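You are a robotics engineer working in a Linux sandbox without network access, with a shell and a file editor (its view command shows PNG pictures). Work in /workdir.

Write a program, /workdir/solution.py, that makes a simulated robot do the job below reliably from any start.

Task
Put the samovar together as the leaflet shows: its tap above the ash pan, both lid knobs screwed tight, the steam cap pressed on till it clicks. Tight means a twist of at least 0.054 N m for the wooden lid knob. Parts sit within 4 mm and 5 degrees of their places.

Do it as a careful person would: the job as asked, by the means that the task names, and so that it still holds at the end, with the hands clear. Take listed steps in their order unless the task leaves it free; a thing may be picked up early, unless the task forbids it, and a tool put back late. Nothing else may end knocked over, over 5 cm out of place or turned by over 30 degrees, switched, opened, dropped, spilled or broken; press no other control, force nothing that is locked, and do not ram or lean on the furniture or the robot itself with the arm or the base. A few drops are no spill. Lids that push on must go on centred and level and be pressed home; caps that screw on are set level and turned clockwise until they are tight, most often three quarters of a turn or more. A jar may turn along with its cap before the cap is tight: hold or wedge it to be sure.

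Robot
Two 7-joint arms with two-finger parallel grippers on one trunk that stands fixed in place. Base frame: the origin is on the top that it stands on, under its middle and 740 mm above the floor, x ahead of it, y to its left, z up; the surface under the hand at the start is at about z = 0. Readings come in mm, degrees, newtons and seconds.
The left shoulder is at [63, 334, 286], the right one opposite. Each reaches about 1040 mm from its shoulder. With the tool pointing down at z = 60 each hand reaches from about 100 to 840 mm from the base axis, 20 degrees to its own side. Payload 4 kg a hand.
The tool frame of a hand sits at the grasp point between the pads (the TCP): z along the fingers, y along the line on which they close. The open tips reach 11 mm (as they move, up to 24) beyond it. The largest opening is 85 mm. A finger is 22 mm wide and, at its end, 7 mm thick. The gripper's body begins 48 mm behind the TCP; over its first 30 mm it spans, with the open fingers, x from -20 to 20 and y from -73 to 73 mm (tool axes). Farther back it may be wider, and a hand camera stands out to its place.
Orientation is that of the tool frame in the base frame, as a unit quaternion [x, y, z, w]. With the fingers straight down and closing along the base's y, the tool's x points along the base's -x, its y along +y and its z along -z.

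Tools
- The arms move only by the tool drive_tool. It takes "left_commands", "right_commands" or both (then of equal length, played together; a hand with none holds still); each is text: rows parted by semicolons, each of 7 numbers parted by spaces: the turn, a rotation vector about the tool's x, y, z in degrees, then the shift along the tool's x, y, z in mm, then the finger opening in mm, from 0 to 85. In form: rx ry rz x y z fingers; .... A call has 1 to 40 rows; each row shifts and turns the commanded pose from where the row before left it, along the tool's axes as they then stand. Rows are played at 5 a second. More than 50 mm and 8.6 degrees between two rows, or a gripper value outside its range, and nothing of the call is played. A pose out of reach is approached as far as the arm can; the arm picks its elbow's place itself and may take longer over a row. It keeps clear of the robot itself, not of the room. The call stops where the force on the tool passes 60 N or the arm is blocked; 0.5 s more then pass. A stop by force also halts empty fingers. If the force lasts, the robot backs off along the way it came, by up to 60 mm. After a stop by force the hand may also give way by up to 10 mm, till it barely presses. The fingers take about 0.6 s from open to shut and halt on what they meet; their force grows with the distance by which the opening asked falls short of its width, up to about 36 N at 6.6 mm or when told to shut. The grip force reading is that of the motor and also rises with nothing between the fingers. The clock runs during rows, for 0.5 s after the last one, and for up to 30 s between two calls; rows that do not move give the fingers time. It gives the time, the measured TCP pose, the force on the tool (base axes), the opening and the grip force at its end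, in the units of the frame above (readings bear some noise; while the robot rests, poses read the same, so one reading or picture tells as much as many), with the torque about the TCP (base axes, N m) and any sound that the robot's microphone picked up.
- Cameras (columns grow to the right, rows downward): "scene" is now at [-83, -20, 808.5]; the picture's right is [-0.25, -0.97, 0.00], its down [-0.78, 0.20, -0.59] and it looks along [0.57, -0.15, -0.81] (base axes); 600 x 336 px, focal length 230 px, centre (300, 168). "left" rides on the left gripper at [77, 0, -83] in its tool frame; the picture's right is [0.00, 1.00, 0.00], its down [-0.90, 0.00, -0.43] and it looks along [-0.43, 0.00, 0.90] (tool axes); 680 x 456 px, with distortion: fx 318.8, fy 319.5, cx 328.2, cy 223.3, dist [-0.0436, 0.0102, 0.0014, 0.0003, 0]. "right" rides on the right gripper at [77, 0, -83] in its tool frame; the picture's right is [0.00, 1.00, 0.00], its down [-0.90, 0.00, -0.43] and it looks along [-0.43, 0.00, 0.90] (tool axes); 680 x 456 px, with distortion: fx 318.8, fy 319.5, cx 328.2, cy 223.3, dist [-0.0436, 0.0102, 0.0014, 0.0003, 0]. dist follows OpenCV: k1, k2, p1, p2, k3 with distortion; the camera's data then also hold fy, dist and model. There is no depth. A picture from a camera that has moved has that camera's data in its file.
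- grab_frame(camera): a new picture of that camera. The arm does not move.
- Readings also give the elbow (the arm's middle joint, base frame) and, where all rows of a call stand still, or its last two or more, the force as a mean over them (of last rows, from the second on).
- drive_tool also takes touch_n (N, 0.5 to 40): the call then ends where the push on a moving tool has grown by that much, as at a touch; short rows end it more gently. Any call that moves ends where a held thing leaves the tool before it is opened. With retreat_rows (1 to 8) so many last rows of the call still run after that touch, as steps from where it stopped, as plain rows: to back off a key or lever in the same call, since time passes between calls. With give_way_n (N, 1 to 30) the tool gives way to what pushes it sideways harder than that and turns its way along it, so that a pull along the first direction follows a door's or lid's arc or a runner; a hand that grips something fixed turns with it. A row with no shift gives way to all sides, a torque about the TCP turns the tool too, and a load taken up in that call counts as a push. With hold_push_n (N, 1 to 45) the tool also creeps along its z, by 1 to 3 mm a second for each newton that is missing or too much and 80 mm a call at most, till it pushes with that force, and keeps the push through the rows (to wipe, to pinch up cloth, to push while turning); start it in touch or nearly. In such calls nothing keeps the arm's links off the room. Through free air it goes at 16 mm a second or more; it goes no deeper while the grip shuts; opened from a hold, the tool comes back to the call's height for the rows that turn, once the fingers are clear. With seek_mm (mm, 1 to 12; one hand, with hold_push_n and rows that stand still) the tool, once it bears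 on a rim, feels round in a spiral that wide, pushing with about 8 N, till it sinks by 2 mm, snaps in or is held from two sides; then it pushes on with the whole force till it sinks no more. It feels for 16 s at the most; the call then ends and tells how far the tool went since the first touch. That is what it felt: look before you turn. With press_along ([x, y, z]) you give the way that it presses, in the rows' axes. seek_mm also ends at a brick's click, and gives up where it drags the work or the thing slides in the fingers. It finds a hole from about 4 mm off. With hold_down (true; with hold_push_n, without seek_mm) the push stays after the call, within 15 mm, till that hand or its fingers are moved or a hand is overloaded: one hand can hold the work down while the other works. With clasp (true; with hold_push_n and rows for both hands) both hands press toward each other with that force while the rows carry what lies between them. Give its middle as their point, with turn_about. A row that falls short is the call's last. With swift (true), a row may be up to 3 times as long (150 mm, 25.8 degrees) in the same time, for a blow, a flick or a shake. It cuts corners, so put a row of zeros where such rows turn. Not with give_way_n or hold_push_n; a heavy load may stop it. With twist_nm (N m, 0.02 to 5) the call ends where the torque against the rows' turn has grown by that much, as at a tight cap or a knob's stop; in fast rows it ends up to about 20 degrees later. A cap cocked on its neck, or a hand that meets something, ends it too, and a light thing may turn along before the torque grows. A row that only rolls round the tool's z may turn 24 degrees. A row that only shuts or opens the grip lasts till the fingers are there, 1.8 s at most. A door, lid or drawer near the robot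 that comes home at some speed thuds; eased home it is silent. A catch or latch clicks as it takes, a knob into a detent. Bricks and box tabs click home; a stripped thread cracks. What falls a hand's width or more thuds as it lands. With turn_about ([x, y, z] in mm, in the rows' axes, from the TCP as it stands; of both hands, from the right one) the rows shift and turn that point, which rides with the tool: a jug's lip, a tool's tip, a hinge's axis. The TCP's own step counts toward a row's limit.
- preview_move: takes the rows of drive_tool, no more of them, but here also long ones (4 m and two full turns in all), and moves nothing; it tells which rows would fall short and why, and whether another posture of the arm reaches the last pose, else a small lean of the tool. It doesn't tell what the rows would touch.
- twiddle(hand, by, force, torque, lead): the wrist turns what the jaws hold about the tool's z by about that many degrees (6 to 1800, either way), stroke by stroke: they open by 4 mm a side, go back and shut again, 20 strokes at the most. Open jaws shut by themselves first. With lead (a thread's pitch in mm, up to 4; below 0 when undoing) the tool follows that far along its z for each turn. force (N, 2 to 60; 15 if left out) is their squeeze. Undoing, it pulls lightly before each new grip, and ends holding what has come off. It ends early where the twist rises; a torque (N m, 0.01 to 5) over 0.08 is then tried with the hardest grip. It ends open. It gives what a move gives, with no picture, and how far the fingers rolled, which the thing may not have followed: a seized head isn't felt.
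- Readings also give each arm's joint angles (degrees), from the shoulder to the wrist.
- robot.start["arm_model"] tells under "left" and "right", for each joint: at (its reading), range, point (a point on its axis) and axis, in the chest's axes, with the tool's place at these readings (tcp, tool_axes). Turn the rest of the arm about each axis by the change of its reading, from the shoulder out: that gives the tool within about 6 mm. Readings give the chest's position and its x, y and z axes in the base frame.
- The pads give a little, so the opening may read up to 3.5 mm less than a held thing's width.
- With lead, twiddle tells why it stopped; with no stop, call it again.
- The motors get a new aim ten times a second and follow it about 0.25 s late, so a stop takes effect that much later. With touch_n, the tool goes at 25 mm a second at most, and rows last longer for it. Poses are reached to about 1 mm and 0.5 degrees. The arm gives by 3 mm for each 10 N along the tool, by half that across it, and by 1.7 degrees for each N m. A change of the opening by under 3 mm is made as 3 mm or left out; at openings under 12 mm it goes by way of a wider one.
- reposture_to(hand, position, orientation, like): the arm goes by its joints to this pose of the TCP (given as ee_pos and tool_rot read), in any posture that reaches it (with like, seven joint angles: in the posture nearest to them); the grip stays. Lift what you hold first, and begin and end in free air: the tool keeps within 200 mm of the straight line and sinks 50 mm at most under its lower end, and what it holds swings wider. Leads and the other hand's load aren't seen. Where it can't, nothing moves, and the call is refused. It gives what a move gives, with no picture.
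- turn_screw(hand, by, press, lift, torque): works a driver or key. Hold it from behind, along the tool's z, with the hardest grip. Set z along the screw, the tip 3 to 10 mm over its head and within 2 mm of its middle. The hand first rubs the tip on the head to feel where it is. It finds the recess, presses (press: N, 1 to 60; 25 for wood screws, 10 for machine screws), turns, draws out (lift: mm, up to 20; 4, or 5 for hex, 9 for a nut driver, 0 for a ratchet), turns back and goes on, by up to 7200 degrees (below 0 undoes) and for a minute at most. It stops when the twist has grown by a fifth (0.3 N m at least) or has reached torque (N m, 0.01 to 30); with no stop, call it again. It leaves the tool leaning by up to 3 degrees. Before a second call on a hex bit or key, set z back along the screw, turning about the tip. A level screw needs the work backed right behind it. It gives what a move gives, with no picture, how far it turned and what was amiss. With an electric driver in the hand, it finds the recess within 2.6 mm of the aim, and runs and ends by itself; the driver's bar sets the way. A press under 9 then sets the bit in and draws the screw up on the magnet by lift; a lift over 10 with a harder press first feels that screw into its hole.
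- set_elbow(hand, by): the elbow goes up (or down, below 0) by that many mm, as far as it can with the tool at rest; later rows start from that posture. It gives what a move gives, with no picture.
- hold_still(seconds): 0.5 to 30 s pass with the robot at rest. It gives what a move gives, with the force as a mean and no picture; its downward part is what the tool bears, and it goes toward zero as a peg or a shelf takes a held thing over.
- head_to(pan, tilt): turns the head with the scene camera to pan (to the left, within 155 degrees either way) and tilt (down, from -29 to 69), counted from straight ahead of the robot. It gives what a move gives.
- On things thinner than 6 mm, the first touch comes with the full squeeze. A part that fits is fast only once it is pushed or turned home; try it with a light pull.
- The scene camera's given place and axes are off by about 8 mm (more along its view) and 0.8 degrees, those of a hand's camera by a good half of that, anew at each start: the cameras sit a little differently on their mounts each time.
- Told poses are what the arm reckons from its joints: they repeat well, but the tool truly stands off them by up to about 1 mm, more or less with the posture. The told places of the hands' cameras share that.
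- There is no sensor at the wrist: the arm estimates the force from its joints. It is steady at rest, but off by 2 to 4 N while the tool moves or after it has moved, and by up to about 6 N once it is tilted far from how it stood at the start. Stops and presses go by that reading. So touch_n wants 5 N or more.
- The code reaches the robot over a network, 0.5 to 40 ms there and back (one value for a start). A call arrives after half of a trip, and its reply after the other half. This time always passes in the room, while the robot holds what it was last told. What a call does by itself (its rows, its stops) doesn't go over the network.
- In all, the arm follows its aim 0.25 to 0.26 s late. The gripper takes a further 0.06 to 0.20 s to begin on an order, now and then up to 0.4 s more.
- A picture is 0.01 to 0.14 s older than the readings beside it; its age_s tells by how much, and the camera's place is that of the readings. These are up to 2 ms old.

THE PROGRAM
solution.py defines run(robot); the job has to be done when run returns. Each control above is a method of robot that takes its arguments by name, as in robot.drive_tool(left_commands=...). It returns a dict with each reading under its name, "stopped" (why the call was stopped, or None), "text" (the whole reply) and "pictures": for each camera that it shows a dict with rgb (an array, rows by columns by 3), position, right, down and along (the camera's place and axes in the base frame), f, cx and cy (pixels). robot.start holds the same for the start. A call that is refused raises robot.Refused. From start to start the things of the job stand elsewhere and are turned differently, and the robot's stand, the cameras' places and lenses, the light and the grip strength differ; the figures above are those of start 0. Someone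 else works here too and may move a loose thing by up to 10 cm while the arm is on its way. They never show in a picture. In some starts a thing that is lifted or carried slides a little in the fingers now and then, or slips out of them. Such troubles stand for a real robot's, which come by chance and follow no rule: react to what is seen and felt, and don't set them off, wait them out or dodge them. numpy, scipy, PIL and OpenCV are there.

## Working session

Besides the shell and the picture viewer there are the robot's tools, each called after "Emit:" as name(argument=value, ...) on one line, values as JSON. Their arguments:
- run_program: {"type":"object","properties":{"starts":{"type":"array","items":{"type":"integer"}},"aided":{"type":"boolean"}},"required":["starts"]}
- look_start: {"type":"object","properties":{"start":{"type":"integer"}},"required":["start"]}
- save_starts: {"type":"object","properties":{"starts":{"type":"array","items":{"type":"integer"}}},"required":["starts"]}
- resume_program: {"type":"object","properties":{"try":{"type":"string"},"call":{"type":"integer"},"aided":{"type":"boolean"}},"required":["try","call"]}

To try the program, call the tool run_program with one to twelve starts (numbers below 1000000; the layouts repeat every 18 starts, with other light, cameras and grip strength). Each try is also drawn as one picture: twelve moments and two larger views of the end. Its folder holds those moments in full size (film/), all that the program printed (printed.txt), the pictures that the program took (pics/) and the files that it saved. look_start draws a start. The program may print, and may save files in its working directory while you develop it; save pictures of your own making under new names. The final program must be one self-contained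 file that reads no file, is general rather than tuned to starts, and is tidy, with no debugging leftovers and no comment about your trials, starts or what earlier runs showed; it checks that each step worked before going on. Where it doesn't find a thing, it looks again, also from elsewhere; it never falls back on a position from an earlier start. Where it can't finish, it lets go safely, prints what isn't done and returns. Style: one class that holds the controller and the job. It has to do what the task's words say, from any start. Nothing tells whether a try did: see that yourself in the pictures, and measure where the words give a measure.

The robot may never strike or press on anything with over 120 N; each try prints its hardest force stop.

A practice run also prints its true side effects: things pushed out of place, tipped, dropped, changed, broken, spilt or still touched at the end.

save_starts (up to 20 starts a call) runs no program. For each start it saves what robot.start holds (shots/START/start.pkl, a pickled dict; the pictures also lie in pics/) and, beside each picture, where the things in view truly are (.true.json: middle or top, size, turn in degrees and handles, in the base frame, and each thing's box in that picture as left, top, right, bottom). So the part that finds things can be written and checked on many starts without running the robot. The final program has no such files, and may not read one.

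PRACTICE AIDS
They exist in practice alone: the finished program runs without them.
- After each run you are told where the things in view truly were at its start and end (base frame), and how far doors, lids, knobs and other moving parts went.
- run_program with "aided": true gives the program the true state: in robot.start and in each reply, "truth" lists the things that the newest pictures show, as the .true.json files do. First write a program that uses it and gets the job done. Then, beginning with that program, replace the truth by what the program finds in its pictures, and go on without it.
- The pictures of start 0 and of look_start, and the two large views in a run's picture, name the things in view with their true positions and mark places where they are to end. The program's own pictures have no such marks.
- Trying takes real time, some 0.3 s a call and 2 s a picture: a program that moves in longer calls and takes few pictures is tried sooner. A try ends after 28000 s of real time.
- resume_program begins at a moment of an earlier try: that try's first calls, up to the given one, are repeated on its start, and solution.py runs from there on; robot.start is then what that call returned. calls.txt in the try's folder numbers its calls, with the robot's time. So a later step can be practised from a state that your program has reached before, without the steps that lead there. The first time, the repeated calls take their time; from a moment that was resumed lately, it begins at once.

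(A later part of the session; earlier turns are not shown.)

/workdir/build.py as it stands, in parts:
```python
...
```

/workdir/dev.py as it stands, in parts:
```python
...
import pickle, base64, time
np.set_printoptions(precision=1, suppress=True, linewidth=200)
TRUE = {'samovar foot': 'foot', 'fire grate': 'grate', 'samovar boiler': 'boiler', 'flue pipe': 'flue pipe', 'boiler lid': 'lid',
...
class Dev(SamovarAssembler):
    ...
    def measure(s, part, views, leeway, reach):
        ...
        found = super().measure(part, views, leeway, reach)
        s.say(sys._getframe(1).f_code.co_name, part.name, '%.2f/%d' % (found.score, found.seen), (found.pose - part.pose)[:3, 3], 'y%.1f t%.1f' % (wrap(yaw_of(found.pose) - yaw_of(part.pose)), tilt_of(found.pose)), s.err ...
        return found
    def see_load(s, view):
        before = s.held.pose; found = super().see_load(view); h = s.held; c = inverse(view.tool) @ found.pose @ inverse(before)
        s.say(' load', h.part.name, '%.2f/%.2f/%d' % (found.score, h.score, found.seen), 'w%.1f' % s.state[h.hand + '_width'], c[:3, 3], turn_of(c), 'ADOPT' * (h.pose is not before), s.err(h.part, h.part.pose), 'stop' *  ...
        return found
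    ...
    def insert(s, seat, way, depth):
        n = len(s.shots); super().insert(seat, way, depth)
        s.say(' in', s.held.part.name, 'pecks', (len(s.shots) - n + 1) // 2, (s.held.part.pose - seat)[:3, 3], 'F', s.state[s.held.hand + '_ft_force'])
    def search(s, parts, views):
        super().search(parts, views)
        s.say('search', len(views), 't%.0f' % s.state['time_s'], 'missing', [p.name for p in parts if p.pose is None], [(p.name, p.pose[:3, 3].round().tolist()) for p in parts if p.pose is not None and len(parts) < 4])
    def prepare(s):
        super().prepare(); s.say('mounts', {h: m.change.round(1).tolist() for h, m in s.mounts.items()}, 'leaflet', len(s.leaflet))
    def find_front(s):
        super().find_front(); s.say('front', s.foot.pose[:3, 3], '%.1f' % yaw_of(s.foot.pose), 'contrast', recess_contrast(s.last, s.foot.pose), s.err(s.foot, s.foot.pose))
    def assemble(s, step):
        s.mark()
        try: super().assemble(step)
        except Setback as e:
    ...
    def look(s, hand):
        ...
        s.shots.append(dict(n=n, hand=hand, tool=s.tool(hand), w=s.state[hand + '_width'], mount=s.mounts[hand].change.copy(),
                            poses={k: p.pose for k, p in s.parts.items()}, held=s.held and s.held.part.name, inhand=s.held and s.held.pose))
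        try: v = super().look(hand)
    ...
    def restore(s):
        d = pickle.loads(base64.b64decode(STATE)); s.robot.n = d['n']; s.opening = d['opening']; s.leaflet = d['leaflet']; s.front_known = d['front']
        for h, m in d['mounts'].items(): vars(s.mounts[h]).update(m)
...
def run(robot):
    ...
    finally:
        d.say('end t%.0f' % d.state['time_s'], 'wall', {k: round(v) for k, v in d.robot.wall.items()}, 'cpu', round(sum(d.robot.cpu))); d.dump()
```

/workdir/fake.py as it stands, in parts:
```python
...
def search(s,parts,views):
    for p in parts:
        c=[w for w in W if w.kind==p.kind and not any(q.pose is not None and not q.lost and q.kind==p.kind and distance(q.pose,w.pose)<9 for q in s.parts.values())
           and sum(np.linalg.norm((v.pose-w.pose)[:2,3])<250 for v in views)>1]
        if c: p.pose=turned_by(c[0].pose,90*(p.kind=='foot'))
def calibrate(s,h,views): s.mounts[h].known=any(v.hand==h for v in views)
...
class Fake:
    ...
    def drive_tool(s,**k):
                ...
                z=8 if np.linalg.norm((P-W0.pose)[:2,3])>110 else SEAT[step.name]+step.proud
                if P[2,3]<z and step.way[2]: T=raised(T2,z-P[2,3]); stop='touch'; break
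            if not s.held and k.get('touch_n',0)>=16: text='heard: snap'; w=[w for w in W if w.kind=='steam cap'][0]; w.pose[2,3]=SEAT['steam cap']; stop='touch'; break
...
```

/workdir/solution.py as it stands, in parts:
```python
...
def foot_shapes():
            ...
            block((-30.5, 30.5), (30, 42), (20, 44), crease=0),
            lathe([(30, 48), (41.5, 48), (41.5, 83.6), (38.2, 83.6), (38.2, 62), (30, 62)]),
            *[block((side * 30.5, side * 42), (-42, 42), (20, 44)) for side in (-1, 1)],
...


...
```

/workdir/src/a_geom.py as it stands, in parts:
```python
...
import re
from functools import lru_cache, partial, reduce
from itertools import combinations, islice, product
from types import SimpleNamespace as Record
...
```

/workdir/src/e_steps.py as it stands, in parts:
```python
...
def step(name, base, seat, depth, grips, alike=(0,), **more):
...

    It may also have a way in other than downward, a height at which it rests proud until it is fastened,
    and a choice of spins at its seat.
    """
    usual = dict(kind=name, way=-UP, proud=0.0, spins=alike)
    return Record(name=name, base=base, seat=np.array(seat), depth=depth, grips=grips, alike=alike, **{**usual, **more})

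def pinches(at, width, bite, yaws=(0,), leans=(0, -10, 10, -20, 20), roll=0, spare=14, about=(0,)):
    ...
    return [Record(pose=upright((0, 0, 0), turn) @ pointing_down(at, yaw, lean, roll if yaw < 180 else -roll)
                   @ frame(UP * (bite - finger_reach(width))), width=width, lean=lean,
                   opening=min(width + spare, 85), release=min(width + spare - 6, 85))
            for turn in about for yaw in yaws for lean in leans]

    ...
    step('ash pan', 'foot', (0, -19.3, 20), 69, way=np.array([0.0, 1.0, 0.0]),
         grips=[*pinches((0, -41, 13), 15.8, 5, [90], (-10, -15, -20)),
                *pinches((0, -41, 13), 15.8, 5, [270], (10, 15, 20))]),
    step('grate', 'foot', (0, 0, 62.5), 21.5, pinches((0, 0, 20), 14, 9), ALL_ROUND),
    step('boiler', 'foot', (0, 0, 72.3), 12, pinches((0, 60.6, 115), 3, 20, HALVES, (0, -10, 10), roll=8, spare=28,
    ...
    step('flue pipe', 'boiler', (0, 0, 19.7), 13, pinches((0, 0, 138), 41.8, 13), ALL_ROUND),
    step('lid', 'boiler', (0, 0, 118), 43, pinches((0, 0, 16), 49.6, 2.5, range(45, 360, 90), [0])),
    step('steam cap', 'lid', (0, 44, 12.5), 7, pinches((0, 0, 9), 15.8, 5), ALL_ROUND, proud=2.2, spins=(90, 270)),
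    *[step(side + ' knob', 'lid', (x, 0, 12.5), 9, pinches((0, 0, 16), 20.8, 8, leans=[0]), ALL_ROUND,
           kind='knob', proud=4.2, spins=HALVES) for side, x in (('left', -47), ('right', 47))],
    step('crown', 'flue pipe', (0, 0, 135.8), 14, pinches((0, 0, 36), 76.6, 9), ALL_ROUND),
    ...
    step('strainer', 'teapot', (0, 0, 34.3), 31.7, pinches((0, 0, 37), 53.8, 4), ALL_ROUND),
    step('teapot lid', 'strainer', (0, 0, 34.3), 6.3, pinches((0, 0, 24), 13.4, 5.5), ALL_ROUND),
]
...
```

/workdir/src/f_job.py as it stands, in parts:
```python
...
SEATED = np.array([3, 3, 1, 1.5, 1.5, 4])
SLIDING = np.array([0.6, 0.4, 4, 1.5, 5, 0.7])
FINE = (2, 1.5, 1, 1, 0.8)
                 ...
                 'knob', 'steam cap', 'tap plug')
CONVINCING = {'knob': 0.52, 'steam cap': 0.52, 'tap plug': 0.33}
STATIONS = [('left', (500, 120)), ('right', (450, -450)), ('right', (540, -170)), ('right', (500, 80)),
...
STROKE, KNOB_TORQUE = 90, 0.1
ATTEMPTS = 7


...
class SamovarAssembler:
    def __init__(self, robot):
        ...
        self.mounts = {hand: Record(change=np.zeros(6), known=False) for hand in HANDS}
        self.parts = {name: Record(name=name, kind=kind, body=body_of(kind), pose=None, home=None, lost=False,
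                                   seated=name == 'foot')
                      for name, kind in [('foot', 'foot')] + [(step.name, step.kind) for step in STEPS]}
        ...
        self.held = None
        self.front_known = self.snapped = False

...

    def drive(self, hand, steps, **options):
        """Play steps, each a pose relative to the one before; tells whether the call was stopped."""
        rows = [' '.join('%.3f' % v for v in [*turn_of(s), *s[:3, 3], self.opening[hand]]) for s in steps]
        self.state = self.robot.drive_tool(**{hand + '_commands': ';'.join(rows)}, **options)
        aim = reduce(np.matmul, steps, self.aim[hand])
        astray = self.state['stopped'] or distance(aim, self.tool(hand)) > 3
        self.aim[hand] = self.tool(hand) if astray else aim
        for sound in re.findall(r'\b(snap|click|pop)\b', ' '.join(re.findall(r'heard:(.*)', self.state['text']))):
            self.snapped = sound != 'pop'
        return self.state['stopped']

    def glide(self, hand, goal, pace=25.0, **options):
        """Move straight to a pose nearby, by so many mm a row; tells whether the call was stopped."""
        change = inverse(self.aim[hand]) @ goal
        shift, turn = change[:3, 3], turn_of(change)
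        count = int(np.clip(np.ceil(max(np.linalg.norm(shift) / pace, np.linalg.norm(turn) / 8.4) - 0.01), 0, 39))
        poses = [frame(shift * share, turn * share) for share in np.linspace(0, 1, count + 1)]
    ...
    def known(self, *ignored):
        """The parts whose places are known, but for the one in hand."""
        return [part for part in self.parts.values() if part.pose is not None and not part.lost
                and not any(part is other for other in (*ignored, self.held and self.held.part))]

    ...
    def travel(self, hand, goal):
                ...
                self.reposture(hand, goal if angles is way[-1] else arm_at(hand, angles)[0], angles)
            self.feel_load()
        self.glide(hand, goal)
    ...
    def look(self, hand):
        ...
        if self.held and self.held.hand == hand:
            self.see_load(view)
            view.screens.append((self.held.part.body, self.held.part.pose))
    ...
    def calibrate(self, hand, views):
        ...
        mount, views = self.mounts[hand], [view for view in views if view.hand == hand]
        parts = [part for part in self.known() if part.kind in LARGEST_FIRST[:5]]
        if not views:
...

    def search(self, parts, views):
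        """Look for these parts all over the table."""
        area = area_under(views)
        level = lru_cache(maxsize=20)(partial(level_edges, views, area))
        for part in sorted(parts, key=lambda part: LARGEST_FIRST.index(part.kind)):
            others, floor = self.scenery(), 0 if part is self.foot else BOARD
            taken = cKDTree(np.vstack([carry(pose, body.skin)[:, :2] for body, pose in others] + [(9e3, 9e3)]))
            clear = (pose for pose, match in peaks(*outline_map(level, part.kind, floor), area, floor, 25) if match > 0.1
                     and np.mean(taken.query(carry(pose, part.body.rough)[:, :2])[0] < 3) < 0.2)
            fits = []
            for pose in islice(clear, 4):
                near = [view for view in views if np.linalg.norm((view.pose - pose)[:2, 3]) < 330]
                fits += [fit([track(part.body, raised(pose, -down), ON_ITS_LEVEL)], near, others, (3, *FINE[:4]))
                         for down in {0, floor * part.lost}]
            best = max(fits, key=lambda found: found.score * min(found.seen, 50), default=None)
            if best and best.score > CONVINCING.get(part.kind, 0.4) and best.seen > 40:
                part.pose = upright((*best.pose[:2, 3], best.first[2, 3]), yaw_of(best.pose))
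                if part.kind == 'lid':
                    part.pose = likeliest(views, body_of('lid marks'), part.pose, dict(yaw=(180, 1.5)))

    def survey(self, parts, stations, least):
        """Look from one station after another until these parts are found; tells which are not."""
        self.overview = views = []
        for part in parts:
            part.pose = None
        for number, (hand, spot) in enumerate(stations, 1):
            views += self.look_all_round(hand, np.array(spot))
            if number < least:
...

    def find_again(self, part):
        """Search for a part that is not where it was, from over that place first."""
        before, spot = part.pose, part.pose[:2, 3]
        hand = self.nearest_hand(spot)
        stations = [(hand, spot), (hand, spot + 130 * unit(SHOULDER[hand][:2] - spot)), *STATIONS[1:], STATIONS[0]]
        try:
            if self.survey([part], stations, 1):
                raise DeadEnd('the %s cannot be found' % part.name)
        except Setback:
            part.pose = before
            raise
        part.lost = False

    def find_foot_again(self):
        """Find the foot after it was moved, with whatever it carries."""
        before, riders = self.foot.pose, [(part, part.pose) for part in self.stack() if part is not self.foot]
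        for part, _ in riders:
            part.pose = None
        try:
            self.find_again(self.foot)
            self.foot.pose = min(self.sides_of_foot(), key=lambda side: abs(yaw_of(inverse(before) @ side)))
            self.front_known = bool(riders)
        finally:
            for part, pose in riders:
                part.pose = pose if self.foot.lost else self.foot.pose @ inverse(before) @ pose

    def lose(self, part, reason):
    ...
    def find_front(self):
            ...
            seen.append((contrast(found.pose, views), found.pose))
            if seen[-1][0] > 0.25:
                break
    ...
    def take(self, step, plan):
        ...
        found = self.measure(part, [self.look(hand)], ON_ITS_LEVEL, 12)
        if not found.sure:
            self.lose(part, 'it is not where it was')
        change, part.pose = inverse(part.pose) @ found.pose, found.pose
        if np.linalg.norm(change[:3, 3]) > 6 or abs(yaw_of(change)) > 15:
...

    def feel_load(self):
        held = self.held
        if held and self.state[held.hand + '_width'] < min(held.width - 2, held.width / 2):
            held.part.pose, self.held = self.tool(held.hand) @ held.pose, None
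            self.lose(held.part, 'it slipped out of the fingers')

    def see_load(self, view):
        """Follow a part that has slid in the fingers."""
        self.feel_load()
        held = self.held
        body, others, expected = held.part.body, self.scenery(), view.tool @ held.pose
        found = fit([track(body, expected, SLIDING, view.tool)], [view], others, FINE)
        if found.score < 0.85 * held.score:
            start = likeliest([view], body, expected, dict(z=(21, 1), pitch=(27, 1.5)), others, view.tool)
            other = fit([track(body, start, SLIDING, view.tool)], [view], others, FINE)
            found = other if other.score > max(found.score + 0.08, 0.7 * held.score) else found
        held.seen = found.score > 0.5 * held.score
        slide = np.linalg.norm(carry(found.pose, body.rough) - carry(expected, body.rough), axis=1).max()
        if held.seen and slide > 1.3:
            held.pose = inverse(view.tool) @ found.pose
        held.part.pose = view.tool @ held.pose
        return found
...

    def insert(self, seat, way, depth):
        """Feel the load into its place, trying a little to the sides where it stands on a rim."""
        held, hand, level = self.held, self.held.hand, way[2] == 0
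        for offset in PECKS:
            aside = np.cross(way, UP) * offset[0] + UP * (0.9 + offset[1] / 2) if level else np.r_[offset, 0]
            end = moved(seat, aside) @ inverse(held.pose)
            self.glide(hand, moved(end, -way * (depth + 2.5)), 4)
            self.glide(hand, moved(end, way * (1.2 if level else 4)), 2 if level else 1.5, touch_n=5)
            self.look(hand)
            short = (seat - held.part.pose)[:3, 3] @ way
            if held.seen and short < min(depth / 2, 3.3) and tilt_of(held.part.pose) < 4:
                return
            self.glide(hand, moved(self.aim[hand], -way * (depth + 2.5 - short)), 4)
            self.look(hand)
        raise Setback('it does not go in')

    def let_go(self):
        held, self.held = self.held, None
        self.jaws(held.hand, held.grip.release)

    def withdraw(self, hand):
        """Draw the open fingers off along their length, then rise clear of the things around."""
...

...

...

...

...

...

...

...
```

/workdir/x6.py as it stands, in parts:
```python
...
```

```bash
cd /workdir && python - <<'E'
from ed import *
sub('M',"lathe([(30, 48), (41.5, 48), (41.5, 83.6), (38.2, 83.6), (38.2, 62), (30, 62)]),",
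"""lathe([(30, 48), (41, 48), (41, 80), (41.8, 81), (41.8, 82.3), (40.5, 83.6), (38.7, 83.6), (37.4, 82.3),
                   (37.4, 62), (30, 62)]),""")
sub('S',"usual = dict(kind=name, way=-UP, proud=0.0, spins=alike)","usual = dict(kind=name, way=-UP, proud=0.0, spins=alike, slack=21)")
sub('S',"""    It may also have a way in other than downward, a height at which it rests proud until it is fastened,
    and a choice of spins at its seat.""","""    It may also have a way in other than downward, a height at which it rests proud until it is fastened,
    a choice of spins at its seat, and less slack than others to slide in the fingers.""")
sub('S',"width=width, lean=lean,\n","width=width, lean=lean,\n                   pinch=frame(UP * (finger_reach(width) - bite), (0, -lean, 0)),\n")
sub('S',"15.8, 5, [90]","15.8, 8, [90]"); sub('S',"15.8, 5, [270], (10, 15, 20))])","15.8, 8, [270], (10, 15, 20))], slack=8)")
sub('S',"14, 9), ALL_ROUND),","14, 9), ALL_ROUND, slack=6),")
sub('S',"range(45, 360, 90), [0])),","range(45, 360, 90), [0]), slack=4),")
sub('S',"13.4, 5.5), ALL_ROUND),","13.4, 5.5), ALL_ROUND, slack=5),")
sub('S',"15.8, 5), ALL_ROUND, proud=2.2, spins=(90, 270)),","15.8, 5), ALL_ROUND,\n         proud=2.2, spins=(90, 270), slack=7),")
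sub('S',"proud=4.2, spins=HALVES)","proud=4.2, spins=HALVES, slack=10)")
sub('J',"CONVINCING = {","LANDMARKS = LARGEST_FIRST[:5]\nCONVINCING = {")
sub('J',"part.kind in LARGEST_FIRST[:5]","part.kind in LANDMARKS")
sub('J',"""pose=None, home=None, lost=False,
                                   seated=name == 'foot')""","""pose=None, home=None, lost=True,
                                   seated=name == 'foot', decoys=[])""")
method('drive','''
    def drive(self, hand, steps, **options):
        """Play steps, each a pose relative to the one before; tells whether the call was stopped."""
        rows = [' '.join('%.3f' % v for v in [*turn_of(s), *s[:3, 3], self.opening[hand]]) for s in steps]
        self.state = self.robot.drive_tool(**{hand + '_commands': ';'.join(rows)}, **options)
        aims, tool, stopped = list(accumulate([self.aim[hand], *steps], np.matmul)), self.tool(hand), self.state['stopped']
        if stopped and "row's line" in stopped:
            line = unit((aims[-1] - aims[0])[:3, 3])
            nearest = min(aims, key=partial(distance, tool))
            self.aim[hand] = moved(nearest, line * ((tool - nearest)[:3, 3] @ line))
        else:
            self.aim[hand] = tool if stopped or distance(aims[-1], tool) > 3 else aims[-1]
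        for sound in re.findall(r'\\b(snap|click|pop)\\b', ' '.join(re.findall(r'heard:(.*)', self.state['text']))):
            self.snapped = sound != 'pop'
        return stopped
''')
sub('G',"from functools import lru_cache, partial, reduce\nfrom itertools import combinations,","from functools import lru_cache, partial\nfrom itertools import accumulate, combinations,")
sub('J',"""        return [part for part in self.parts.values() if part.pose is not None and not part.lost
                and not any(part is other for other in (*ignored, self.held and self.held.part))]""",
"""        return [part for part in self.parts.values()
                if not part.lost and not any(part is other for other in (*ignored, self.held and self.held.part))]""")
method('search','''
    def search(self, parts, views):
        """Look for these parts all over the table."""
        for part in parts:
            part.lost = True
        views = [view for view in views if self.mounts[view.hand].known]
        if not views:
            return
        area = area_under(views)
        level = lru_cache(maxsize=20)(partial(level_edges, views, area))
        for part in sorted(parts, key=lambda part: LARGEST_FIRST.index(part.kind)):
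            others, floor = self.scenery(), 0 if part is self.foot else BOARD
            taken = cKDTree(np.vstack([carry(pose, body.skin)[:, :2] for body, pose in others] + [(9e3, 9e3)]))
            clear = (pose for pose, match in peaks(*outline_map(level, part.kind, floor), area, floor, 25)
                     if match > 0.1 and np.mean(taken.query(carry(pose, part.body.rough)[:, :2])[0] < 3) < 0.2
                     and sum(distance(pose, decoy) < 12 for decoy in part.decoys) < 2)
            fits = []
            for pose in islice(clear, 4):
                near = [view for view in views if np.linalg.norm((view.pose - pose)[:2, 3]) < 330]
                fits += [fit([track(part.body, raised(pose, -down), ON_ITS_LEVEL)], near, others, (3, *FINE[:4]))
                         for down in {0, floor * self.started}]
            best = max(fits, key=lambda found: found.score * min(found.seen, 50), default=None)
            if best and best.score > CONVINCING.get(part.kind, 0.4) and best.seen > 40:
                part.pose, part.lost = upright((*best.pose[:2, 3], best.first[2, 3]), yaw_of(best.pose)), False
                if part.kind == 'lid':
                    part.pose = likeliest(views, body_of('lid marks'), part.pose, dict(yaw=(180, 1.5)))
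''')
method('survey','''
    def tour(self, stations):
        """Look from one station after another, and tell after each what has been seen so far."""
        self.overview = []
        for hand, spot in stations:
            self.overview += self.look_all_round(hand, np.array(spot))
            yield self.overview

    def survey(self):
        """Find the parts, how the cameras sit on the hands, and where the leaflet stands."""
        for hand in HANDS:
            if self.aim[hand][2, 3] < 330:
                self.glide(hand, raised(self.aim[hand], 335 - self.aim[hand][2, 3]))
        for views in islice(self.tour(STATIONS), 3, None):
            for kinds in (LANDMARKS, LARGEST_FIRST):
                for hand in HANDS:
                    self.calibrate(hand, views)
                self.search([part for part in self.parts.values() if part.kind in kinds], views)
            if not len(self.leaflet):
                self.leaflet = leaflet_face([view for view in views if self.mounts[view.hand].known])
            if not any(part.lost for part in self.parts.values()):
                break
        if not any(mount.known for mount in self.mounts.values()):
            raise DeadEnd('the kit cannot be found')
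        self.started = True
''')
method('find_again','''
    def find_again(self, part):
        """Search for a part that is not where it was, from over that place first."""
        stations = [*STATIONS[1:], STATIONS[0]]
        if part.pose is not None:
            spot = part.pose[:2, 3]
            hand = self.nearest_hand(spot)
            stations[:0] = [(hand, spot + nearer * unit(SHOULDER[hand][:2] - spot)) for nearer in (0, 130)]
        for views in self.tour(stations):
            self.search([part], views[-16:])
            if not part.lost:
                return
        raise DeadEnd('the %s cannot be found' % part.name)
''')
method('find_foot_again','''
    def find_foot_again(self):
        """Find the foot after it was moved, with whatever it carries."""
        before, riders = self.foot.pose, [part for part in self.parts.values() if part.seated and part is not self.foot]
        for part in riders:
            part.lost = True
        self.find_again(self.foot)
        self.front_known = bool(riders)
        if riders:
            self.foot.pose = min(self.sides_of_foot(), key=lambda side: abs(yaw_of(inverse(before) @ side)))
        for part in riders:
            part.pose, part.lost = self.foot.pose @ inverse(before) @ part.pose, False
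''')
sub('J',"self.front_known = self.snapped = False","self.started = self.front_known = self.snapped = False")
sub('J',"""        if not found.sure:
            self.lose(part, 'it is not where it was')""","""        if not found.sure:
            part.decoys.append(part.pose)
            self.lose(part, 'it is not where it was')""")
method('feel_load','''
    def feel_load(self):
        held = self.held
        if held and self.state[held.hand + '_width'] < min(held.width - 2, held.width / 2):
            self.let_go()
            self.lose(held.part, 'it slipped out of the fingers')
''')
method('see_load','''
    def see_load(self, view):
        """Follow a part that has slid or swung in the fingers."""
        self.feel_load()
        held = self.held
        body, others, expected, pinch = held.part.body, self.scenery(), view.tool @ held.pose, view.tool @ held.grip.pinch
        start = likeliest([view], body, expected, dict(z=(held.step.slack, 1), pitch=(27, 1.5)), others, pinch)
        stayed, slid = (fit([track(body, pose, SLIDING, pinch)], [view], others, FINE) for pose in (expected, start))
        found = slid if slid.score > stayed.score + 0.03 else stayed
        change = inverse(pinch) @ found.pose @ inverse(expected) @ pinch
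        if found.score > 0.72 * held.score and (np.linalg.norm(change[:3, 3]) > 1.5 or tilt_of(change) > 2.2):
            held.pose = inverse(view.tool) @ found.pose
        held.part.pose, held.seen = view.tool @ held.pose, found.score > 0.5 * held.score
        return found
''')
sub('J',"SLIDING = np.array([0.6, 0.4, 4, 1.5, 5, 0.7])","SLIDING = np.array([0.5, 0.3, 2, 1, 3, 0.7])")
method('insert','''
    def insert(self, seat, way, depth):
        """Feel the load into its place; where it stands on a rim, try again where the rim pushed it."""
        held, hand, level = self.held, self.held.hand, way[2] == 0
        sides = np.array([np.cross(way, UP), UP / 2] if level else np.eye(3)[:2])
        lag = ((self.aim[hand] - self.tool(hand)) @ held.pose)[:3, 3]
        lag -= way * (lag @ way)
        pecks, pushed = list(PECKS), np.zeros(2)
        while pecks:
            end = moved(seat, pecks.pop(0) @ sides + lag + 0.9 * UP * level) @ inverse(held.pose)
            self.glide(hand, moved(end, -way * (depth + 2.5)), 4)
            self.glide(hand, moved(end, way * (2 if level else 4)), 2 if level else 1.5, touch_n=5)
            pushed += sides @ (((self.tool(hand) - self.aim[hand]) @ held.pose)[:3, 3] + lag)
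            self.look(hand)
            short = (seat - held.part.pose)[:3, 3] @ way
            if short < min(depth / 2, 3.3) and tilt_of(inverse(seat) @ held.part.pose) < 5:
                return
            self.glide(hand, moved(self.aim[hand], -way * (depth + 5 - short)), 4)
            self.look(hand)
            pecks.sort(key=lambda offset: round(np.linalg.norm(offset - 1.5 * pushed), 1))
        raise Setback('it does not go in')
''')
method('let_go','''
    def let_go(self):
        held, self.held = self.held, None
        held.part.pose = self.tool(held.hand) @ held.pose
        self.jaws(held.hand, held.grip.release)
''')
method('set_down','''
    def set_down(self, spot):
        """Stand the load on a free spot; level, unless it has swung too far in the fingers for that."""
        held, hand = self.held, self.held.hand
        height = hover_height(held.step, held.grip)
        if self.first_free(hand, [raised(spot, height) @ inverse(held.pose)], 5) is None:
            spot = spot @ held.grip.pose @ held.pose
            spot = raised(spot, held.part.home[2, 3] - carry(spot, held.part.body.rough)[:, 2].min())
        self.travel(hand, raised(spot, height) @ inverse(held.pose))
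        self.look(hand)
        self.glide(hand, raised(spot, 25) @ inverse(held.pose), 5)
        self.insert(spot, -UP, 20)
        self.let_go()
        held.part.pose = upright(held.part.pose[:3, 3], yaw_of(held.part.pose))
        self.withdraw(hand)
''')
method('confirm','''
    def inspect(self, step, hand, views):
        """Find a part on or about its seat, from two more sides."""
        part, side = self.parts[step.name], heading_of(self.aim[hand]) - 180
        part.pose = upright(self.goal_of(step)[:3, 3], yaw_of(part.pose))
        views = views + self.look_from(hand, part, (side - 80, side + 80), -15)
        spans = dict(x=(7.5, 1.5), y=(7.5, 1.5), z=(12, 1.5))
        part.pose = likeliest(views, part.body, part.pose, spans, self.scenery(part))
        return self.measure(part, views, SEATED * [1, 1, 3, 3, 3, 1], 1.5)

    def confirm(self, step, hand):
        """Check that the part sits as it should, looking from more sides where that is in doubt."""
        part, goal = self.parts[step.name], self.goal_of(step)
        part.pose, views = upright(goal[:3, 3], yaw_of(part.pose)), [self.look(hand)]
        found = self.measure(part, views, SEATED, 1.5)
        if not found.sure or self.misfit(step, found.pose) > 0.6:
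            found = self.inspect(step, hand, views)
        part.pose = found.pose
        if not found.sure:
            self.lose(part, 'it is not on its seat')
        if self.misfit(step, found.pose) > ALLOWED:
            raise Setback('it does not sit right')
''')
sub('J',"ATTEMPTS = 7\n","ALLOWED = 0.85\nATTEMPTS = 7\n")
method('assemble','''
    def assemble(self, step):
        """Bring a part to its seat, or go on from there if it is on it already, and fasten it."""
        part, goal = self.parts[step.name], self.goal_of(step)
        plan = self.plan(step, part.pose, goal, self.lead_of(step)) or self.pass_on(step)
        if plan is None:
            raise DeadEnd('no hand can bring the %s to its place' % step.name)
        hand = plan.hand
        if step.proud and distance(part.pose, goal) < step.proud + 2:
            grip = turned_by(upright(part.pose[:3, 3], yaw_of(goal)), plan.spin) @ plan.grip.pose
            self.make_way_for(hand)
            self.opening[hand] = plan.grip.release
            self.travel(hand, raised(grip, 60))
            self.glide(hand, grip, 5, touch_n=8)
        else:
            self.take(step, plan)
            self.lift()
            self.bring(step, plan.spin)
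            self.snapped = False
            self.insert(self.seat_of(step, plan.spin), self.way_of(step), step.depth - step.proud)
            self.let_go()
        if step.kind == 'knob':
            self.screw_tight(hand, step)
        elif step.kind == 'steam cap':
            self.press_home(hand, part)
        self.withdraw(hand)
        self.confirm(step, hand)
''')
method('recover','''
    def recover(self):
        """After a setback: put a load back and get clear."""
        self.feel_load()
        if self.held:
            self.lift()
            self.set_down(self.held.part.home)
        for hand in HANDS:
            if self.room_at(hand, self.state[hand + '_joint angles'], self.obstacles()) < 35:
                self.withdraw(hand)

    def locate(self, step):
        """Find the foot, its front and the step's part, as far as they are not known."""
        if self.foot.lost:
            self.find_foot_again()
        if not self.front_known:
            self.find_front()
        part, goal = self.parts[step.name], self.goal_of(step)
        if part.lost and part.pose is not None and np.linalg.norm((part.pose - goal)[:2, 3]) < 30:
            hand = self.nearest_hand(goal[:2, 3])
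            self.make_way_for(hand)
            found = self.inspect(step, hand, [])
            part.pose, part.lost = found.pose, not found.sure
        if part.lost:
            self.find_again(part)
''')
method('persist','''
    def persist(self, step):
        """Try a step until it is done."""
        part = self.parts[step.name]
        for attempt in range(ATTEMPTS):
            try:
                if attempt:
                    self.recover()
                self.locate(step)
                if step.proud or self.misfit(step, part.pose) > ALLOWED:
                    self.assemble(step)
            except (Setback, self.robot.Refused) as setback:
                print('Setback with the %s: %s.' % (step.name, setback))
            else:
                part.pose, part.seated = upright((*part.pose[:2, 3], self.goal_of(step)[2, 3]), yaw_of(part.pose)), True
                return
        self.recover()
        raise DeadEnd('the %s would not go on' % step.name)
''')
method('prepare','')
sub('J',"        self.prepare()\n","        self.survey()\n")
sub('J',"if seen[-1][0] > 0.25:","if seen[-1][0] > 0.22:")
# dev
sub('D',"""        s.say(sys._getframe(1)""","""        if not found.sure and found.seen and s.robot.truth:
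            ts = [true_pose(t) for t in s.robot.truth if TRUE.get(t['name']) == part.kind and t['tilt'] < 4]
            if any(distance(t, found.pose) < 3 for t in ts) and sys._getframe(1).f_code.co_name != 'confirm': found.sure = True; s.say('FALSE ALARM')
        s.say(sys._getframe(1)""")
sub('D',"c = inverse(view.tool) @ found.pose @ inverse(before)","c = inverse(view.tool @ h.grip.pinch) @ found.pose @ inverse(before) @ h.grip.pinch")
sub('D',"'stop' * bool(s.state['stopped']))","'stop' * bool(s.state['stopped']), 'lag', ((s.aim[h.hand] - view.tool) @ h.pose)[:3, 3])")
sub('D',"n = len(s.shots); super().insert(seat, way, depth)","n = len(s.shots); h = s.held; s.say(' lag', ((s.aim[h.hand] - s.tool(h.hand)) @ h.pose)[:3, 3]); super().insert(seat, way, depth)")
sub('D',"if p.pose is None], [(p.name, p.pose[:3, 3].round().tolist()) for p in parts if p.pose is not None and","if p.lost], [(p.name, p.pose[:3, 3].round().tolist()) for p in parts if not p.lost and")
sub('D',"    def prepare(s):\n        super().prepare();","    def survey(s):\n        super().survey();")
sub('D',"'contrast', recess_contrast(s.last, s.foot.pose), ","")
sub('D',"        s.mark()\n        try: super().assemble(step)","        try: super().assemble(step)")
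sub('D',"    def screw_tight(","    def persist(s, step):\n        s.mark(); super().persist(step)\n    def screw_tight(")
sub('D',"s.front_known = d['front']","s.front_known = d['front']; s.started = True")
sub('D',"poses={k: p.pose for k, p in s.parts.items()}","poses={k: None if p.lost else p.pose for k, p in s.parts.items()}")
sub('D',"round(sum(d.robot.cpu)))","round(sum(d.robot.cpu)), 'MB', __import__('resource').getrusage(0).ru_maxrss // 1024)")
sub('D',"np.set_printoptions(","ATTEMPTS = 4; PECKS = PECKS[:8]\nnp.set_printoptions(")
sub('fake.py',"""    for p in parts:
        c=[""","""    for p in parts: p.lost=True
    for p in parts:
        c=[""")
sub('fake.py',"if c: p.pose=turned_by(c[0].pose,90*(p.kind=='foot'))","if c: p.pose=turned_by(c[0].pose,90*(p.kind=='foot')); p.lost=False")
sub('fake.py',"stop='touch'",'stop="row\'s line"',0)
E
python build.py x6.py; grep -n "def prepare\|def finish\|def persist\|def survey\|def tour" src/f_job.py; (python fake.py 3 x drop:grate  move:foot:76 2>&1 | cut -c1-150| sed 's/turn.*cost//; s/{.*}//' > /tmp/f1.txt) & (cd /workdir; python fake.py 5 quiet drop:boiler 2>&1 | cut -c1-150| sed 's/turn.*cost//; s/{.*}//' > /tmp/f2.txt); wait; cat /tmp/f1.txt /tmp/f2.txt
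```

```text
1617 lines
262:    def tour(self, stations):
269:    def survey(self):
670:    def persist(self, step):
689:    def finish(self):
45 search 16 t70 missing [] []
45 search 16 t70 missing [] []
49 PLAN ash pan t76 right lean -10  17.3
62 SETBACK ash pan the samovar has been moved
Setback with the ash pan: the samovar has been moved.
83 search 4 t119 missing [] [('foot', [461.0, -117.0, 0.0])]
87 PLAN ash pan t125 right lean -10  22.3
108 PLAN grate t153 right lean 0  9.5
118 SETBACK grate it slipped out of the fingers
Setback with the grate: it slipped out of the fingers.
128 search 4 t181 missing [] [('grate', [502.0, -192.0, 8.0])]
128 PLAN grate t181 right lean 0  10.6
150 PLAN boiler t206 right lean 0  9.0
173 PLAN tap plug t235 right lean 0  9.3
196 PLAN flue pipe t266 right lean 0  8.6
Stopped: no hand can bring the lid to its place.
Not put on: lid, steam cap, left knob, right knob, crown, teapot, strainer, teapot lid.
3 sim 299  cpu 17
Setback with the boiler: it slipped out of the fingers.
The samovar is assembled.
5 sim 829  cpu 28
```

```bash
cd /workdir && sed -i 's/15.8, 8, \[/15.8, 7, [/g' src/e_steps.py && python build.py x6.py && (for s in 0 1 16; do python fake.py $s x 2>&1 | grep "ash pan\|sim\|Stop" | cut -c1-100; done > /tmp/f1.txt) & (cd /workdir; sleep 1; for s in 10 15 17; do python fake.py $s x 2>&1 | grep "ash pan\|sim\|Stop" | cut -c1-100; done > /tmp/f2.txt); wait; cat /tmp/f1.txt /tmp/f2.txt
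```

```text
1617 lines
48 PLAN ash pan t75 right lean -10 turn 0 spin 0 cost 16.3
0 sim 787 {'drive': 358, 'roll': 61, 'reposture': 130, 'twiddle': 238} cpu 34
48 PLAN ash pan t75 right lean -10 turn 0 spin 0 cost 16.1
1 sim 771 {'drive': 357, 'roll': 60, 'reposture': 116, 'twiddle': 238} cpu 30
48 PLAN ash pan t75 right lean -10 turn 0 spin 0 cost 15.8
16 sim 764 {'drive': 357, 'roll': 54, 'reposture': 115, 'twiddle': 238} cpu 26
46 PLAN ash pan t74 right lean -10 turn 0 spin 0 cost 15.9
10 sim 770 {'drive': 356, 'reposture': 125, 'roll': 50, 'twiddle': 238} cpu 31
49 PLAN ash pan t76 right lean -10 turn 0 spin 0 cost 15.9
15 sim 770 {'drive': 358, 'roll': 58, 'reposture': 116, 'twiddle': 238} cpu 29
49 PLAN ash pan t75 right lean -10 turn 0 spin 0 cost 16.3
17 sim 774 {'drive': 357, 'roll': 60, 'reposture': 119, 'twiddle': 238} cpu 25
```

```bash
cd /workdir && ls runs | tail -3 && python build.py x6.py
```

```text
015_start109
015_start110
015_start113
1617 lines
```

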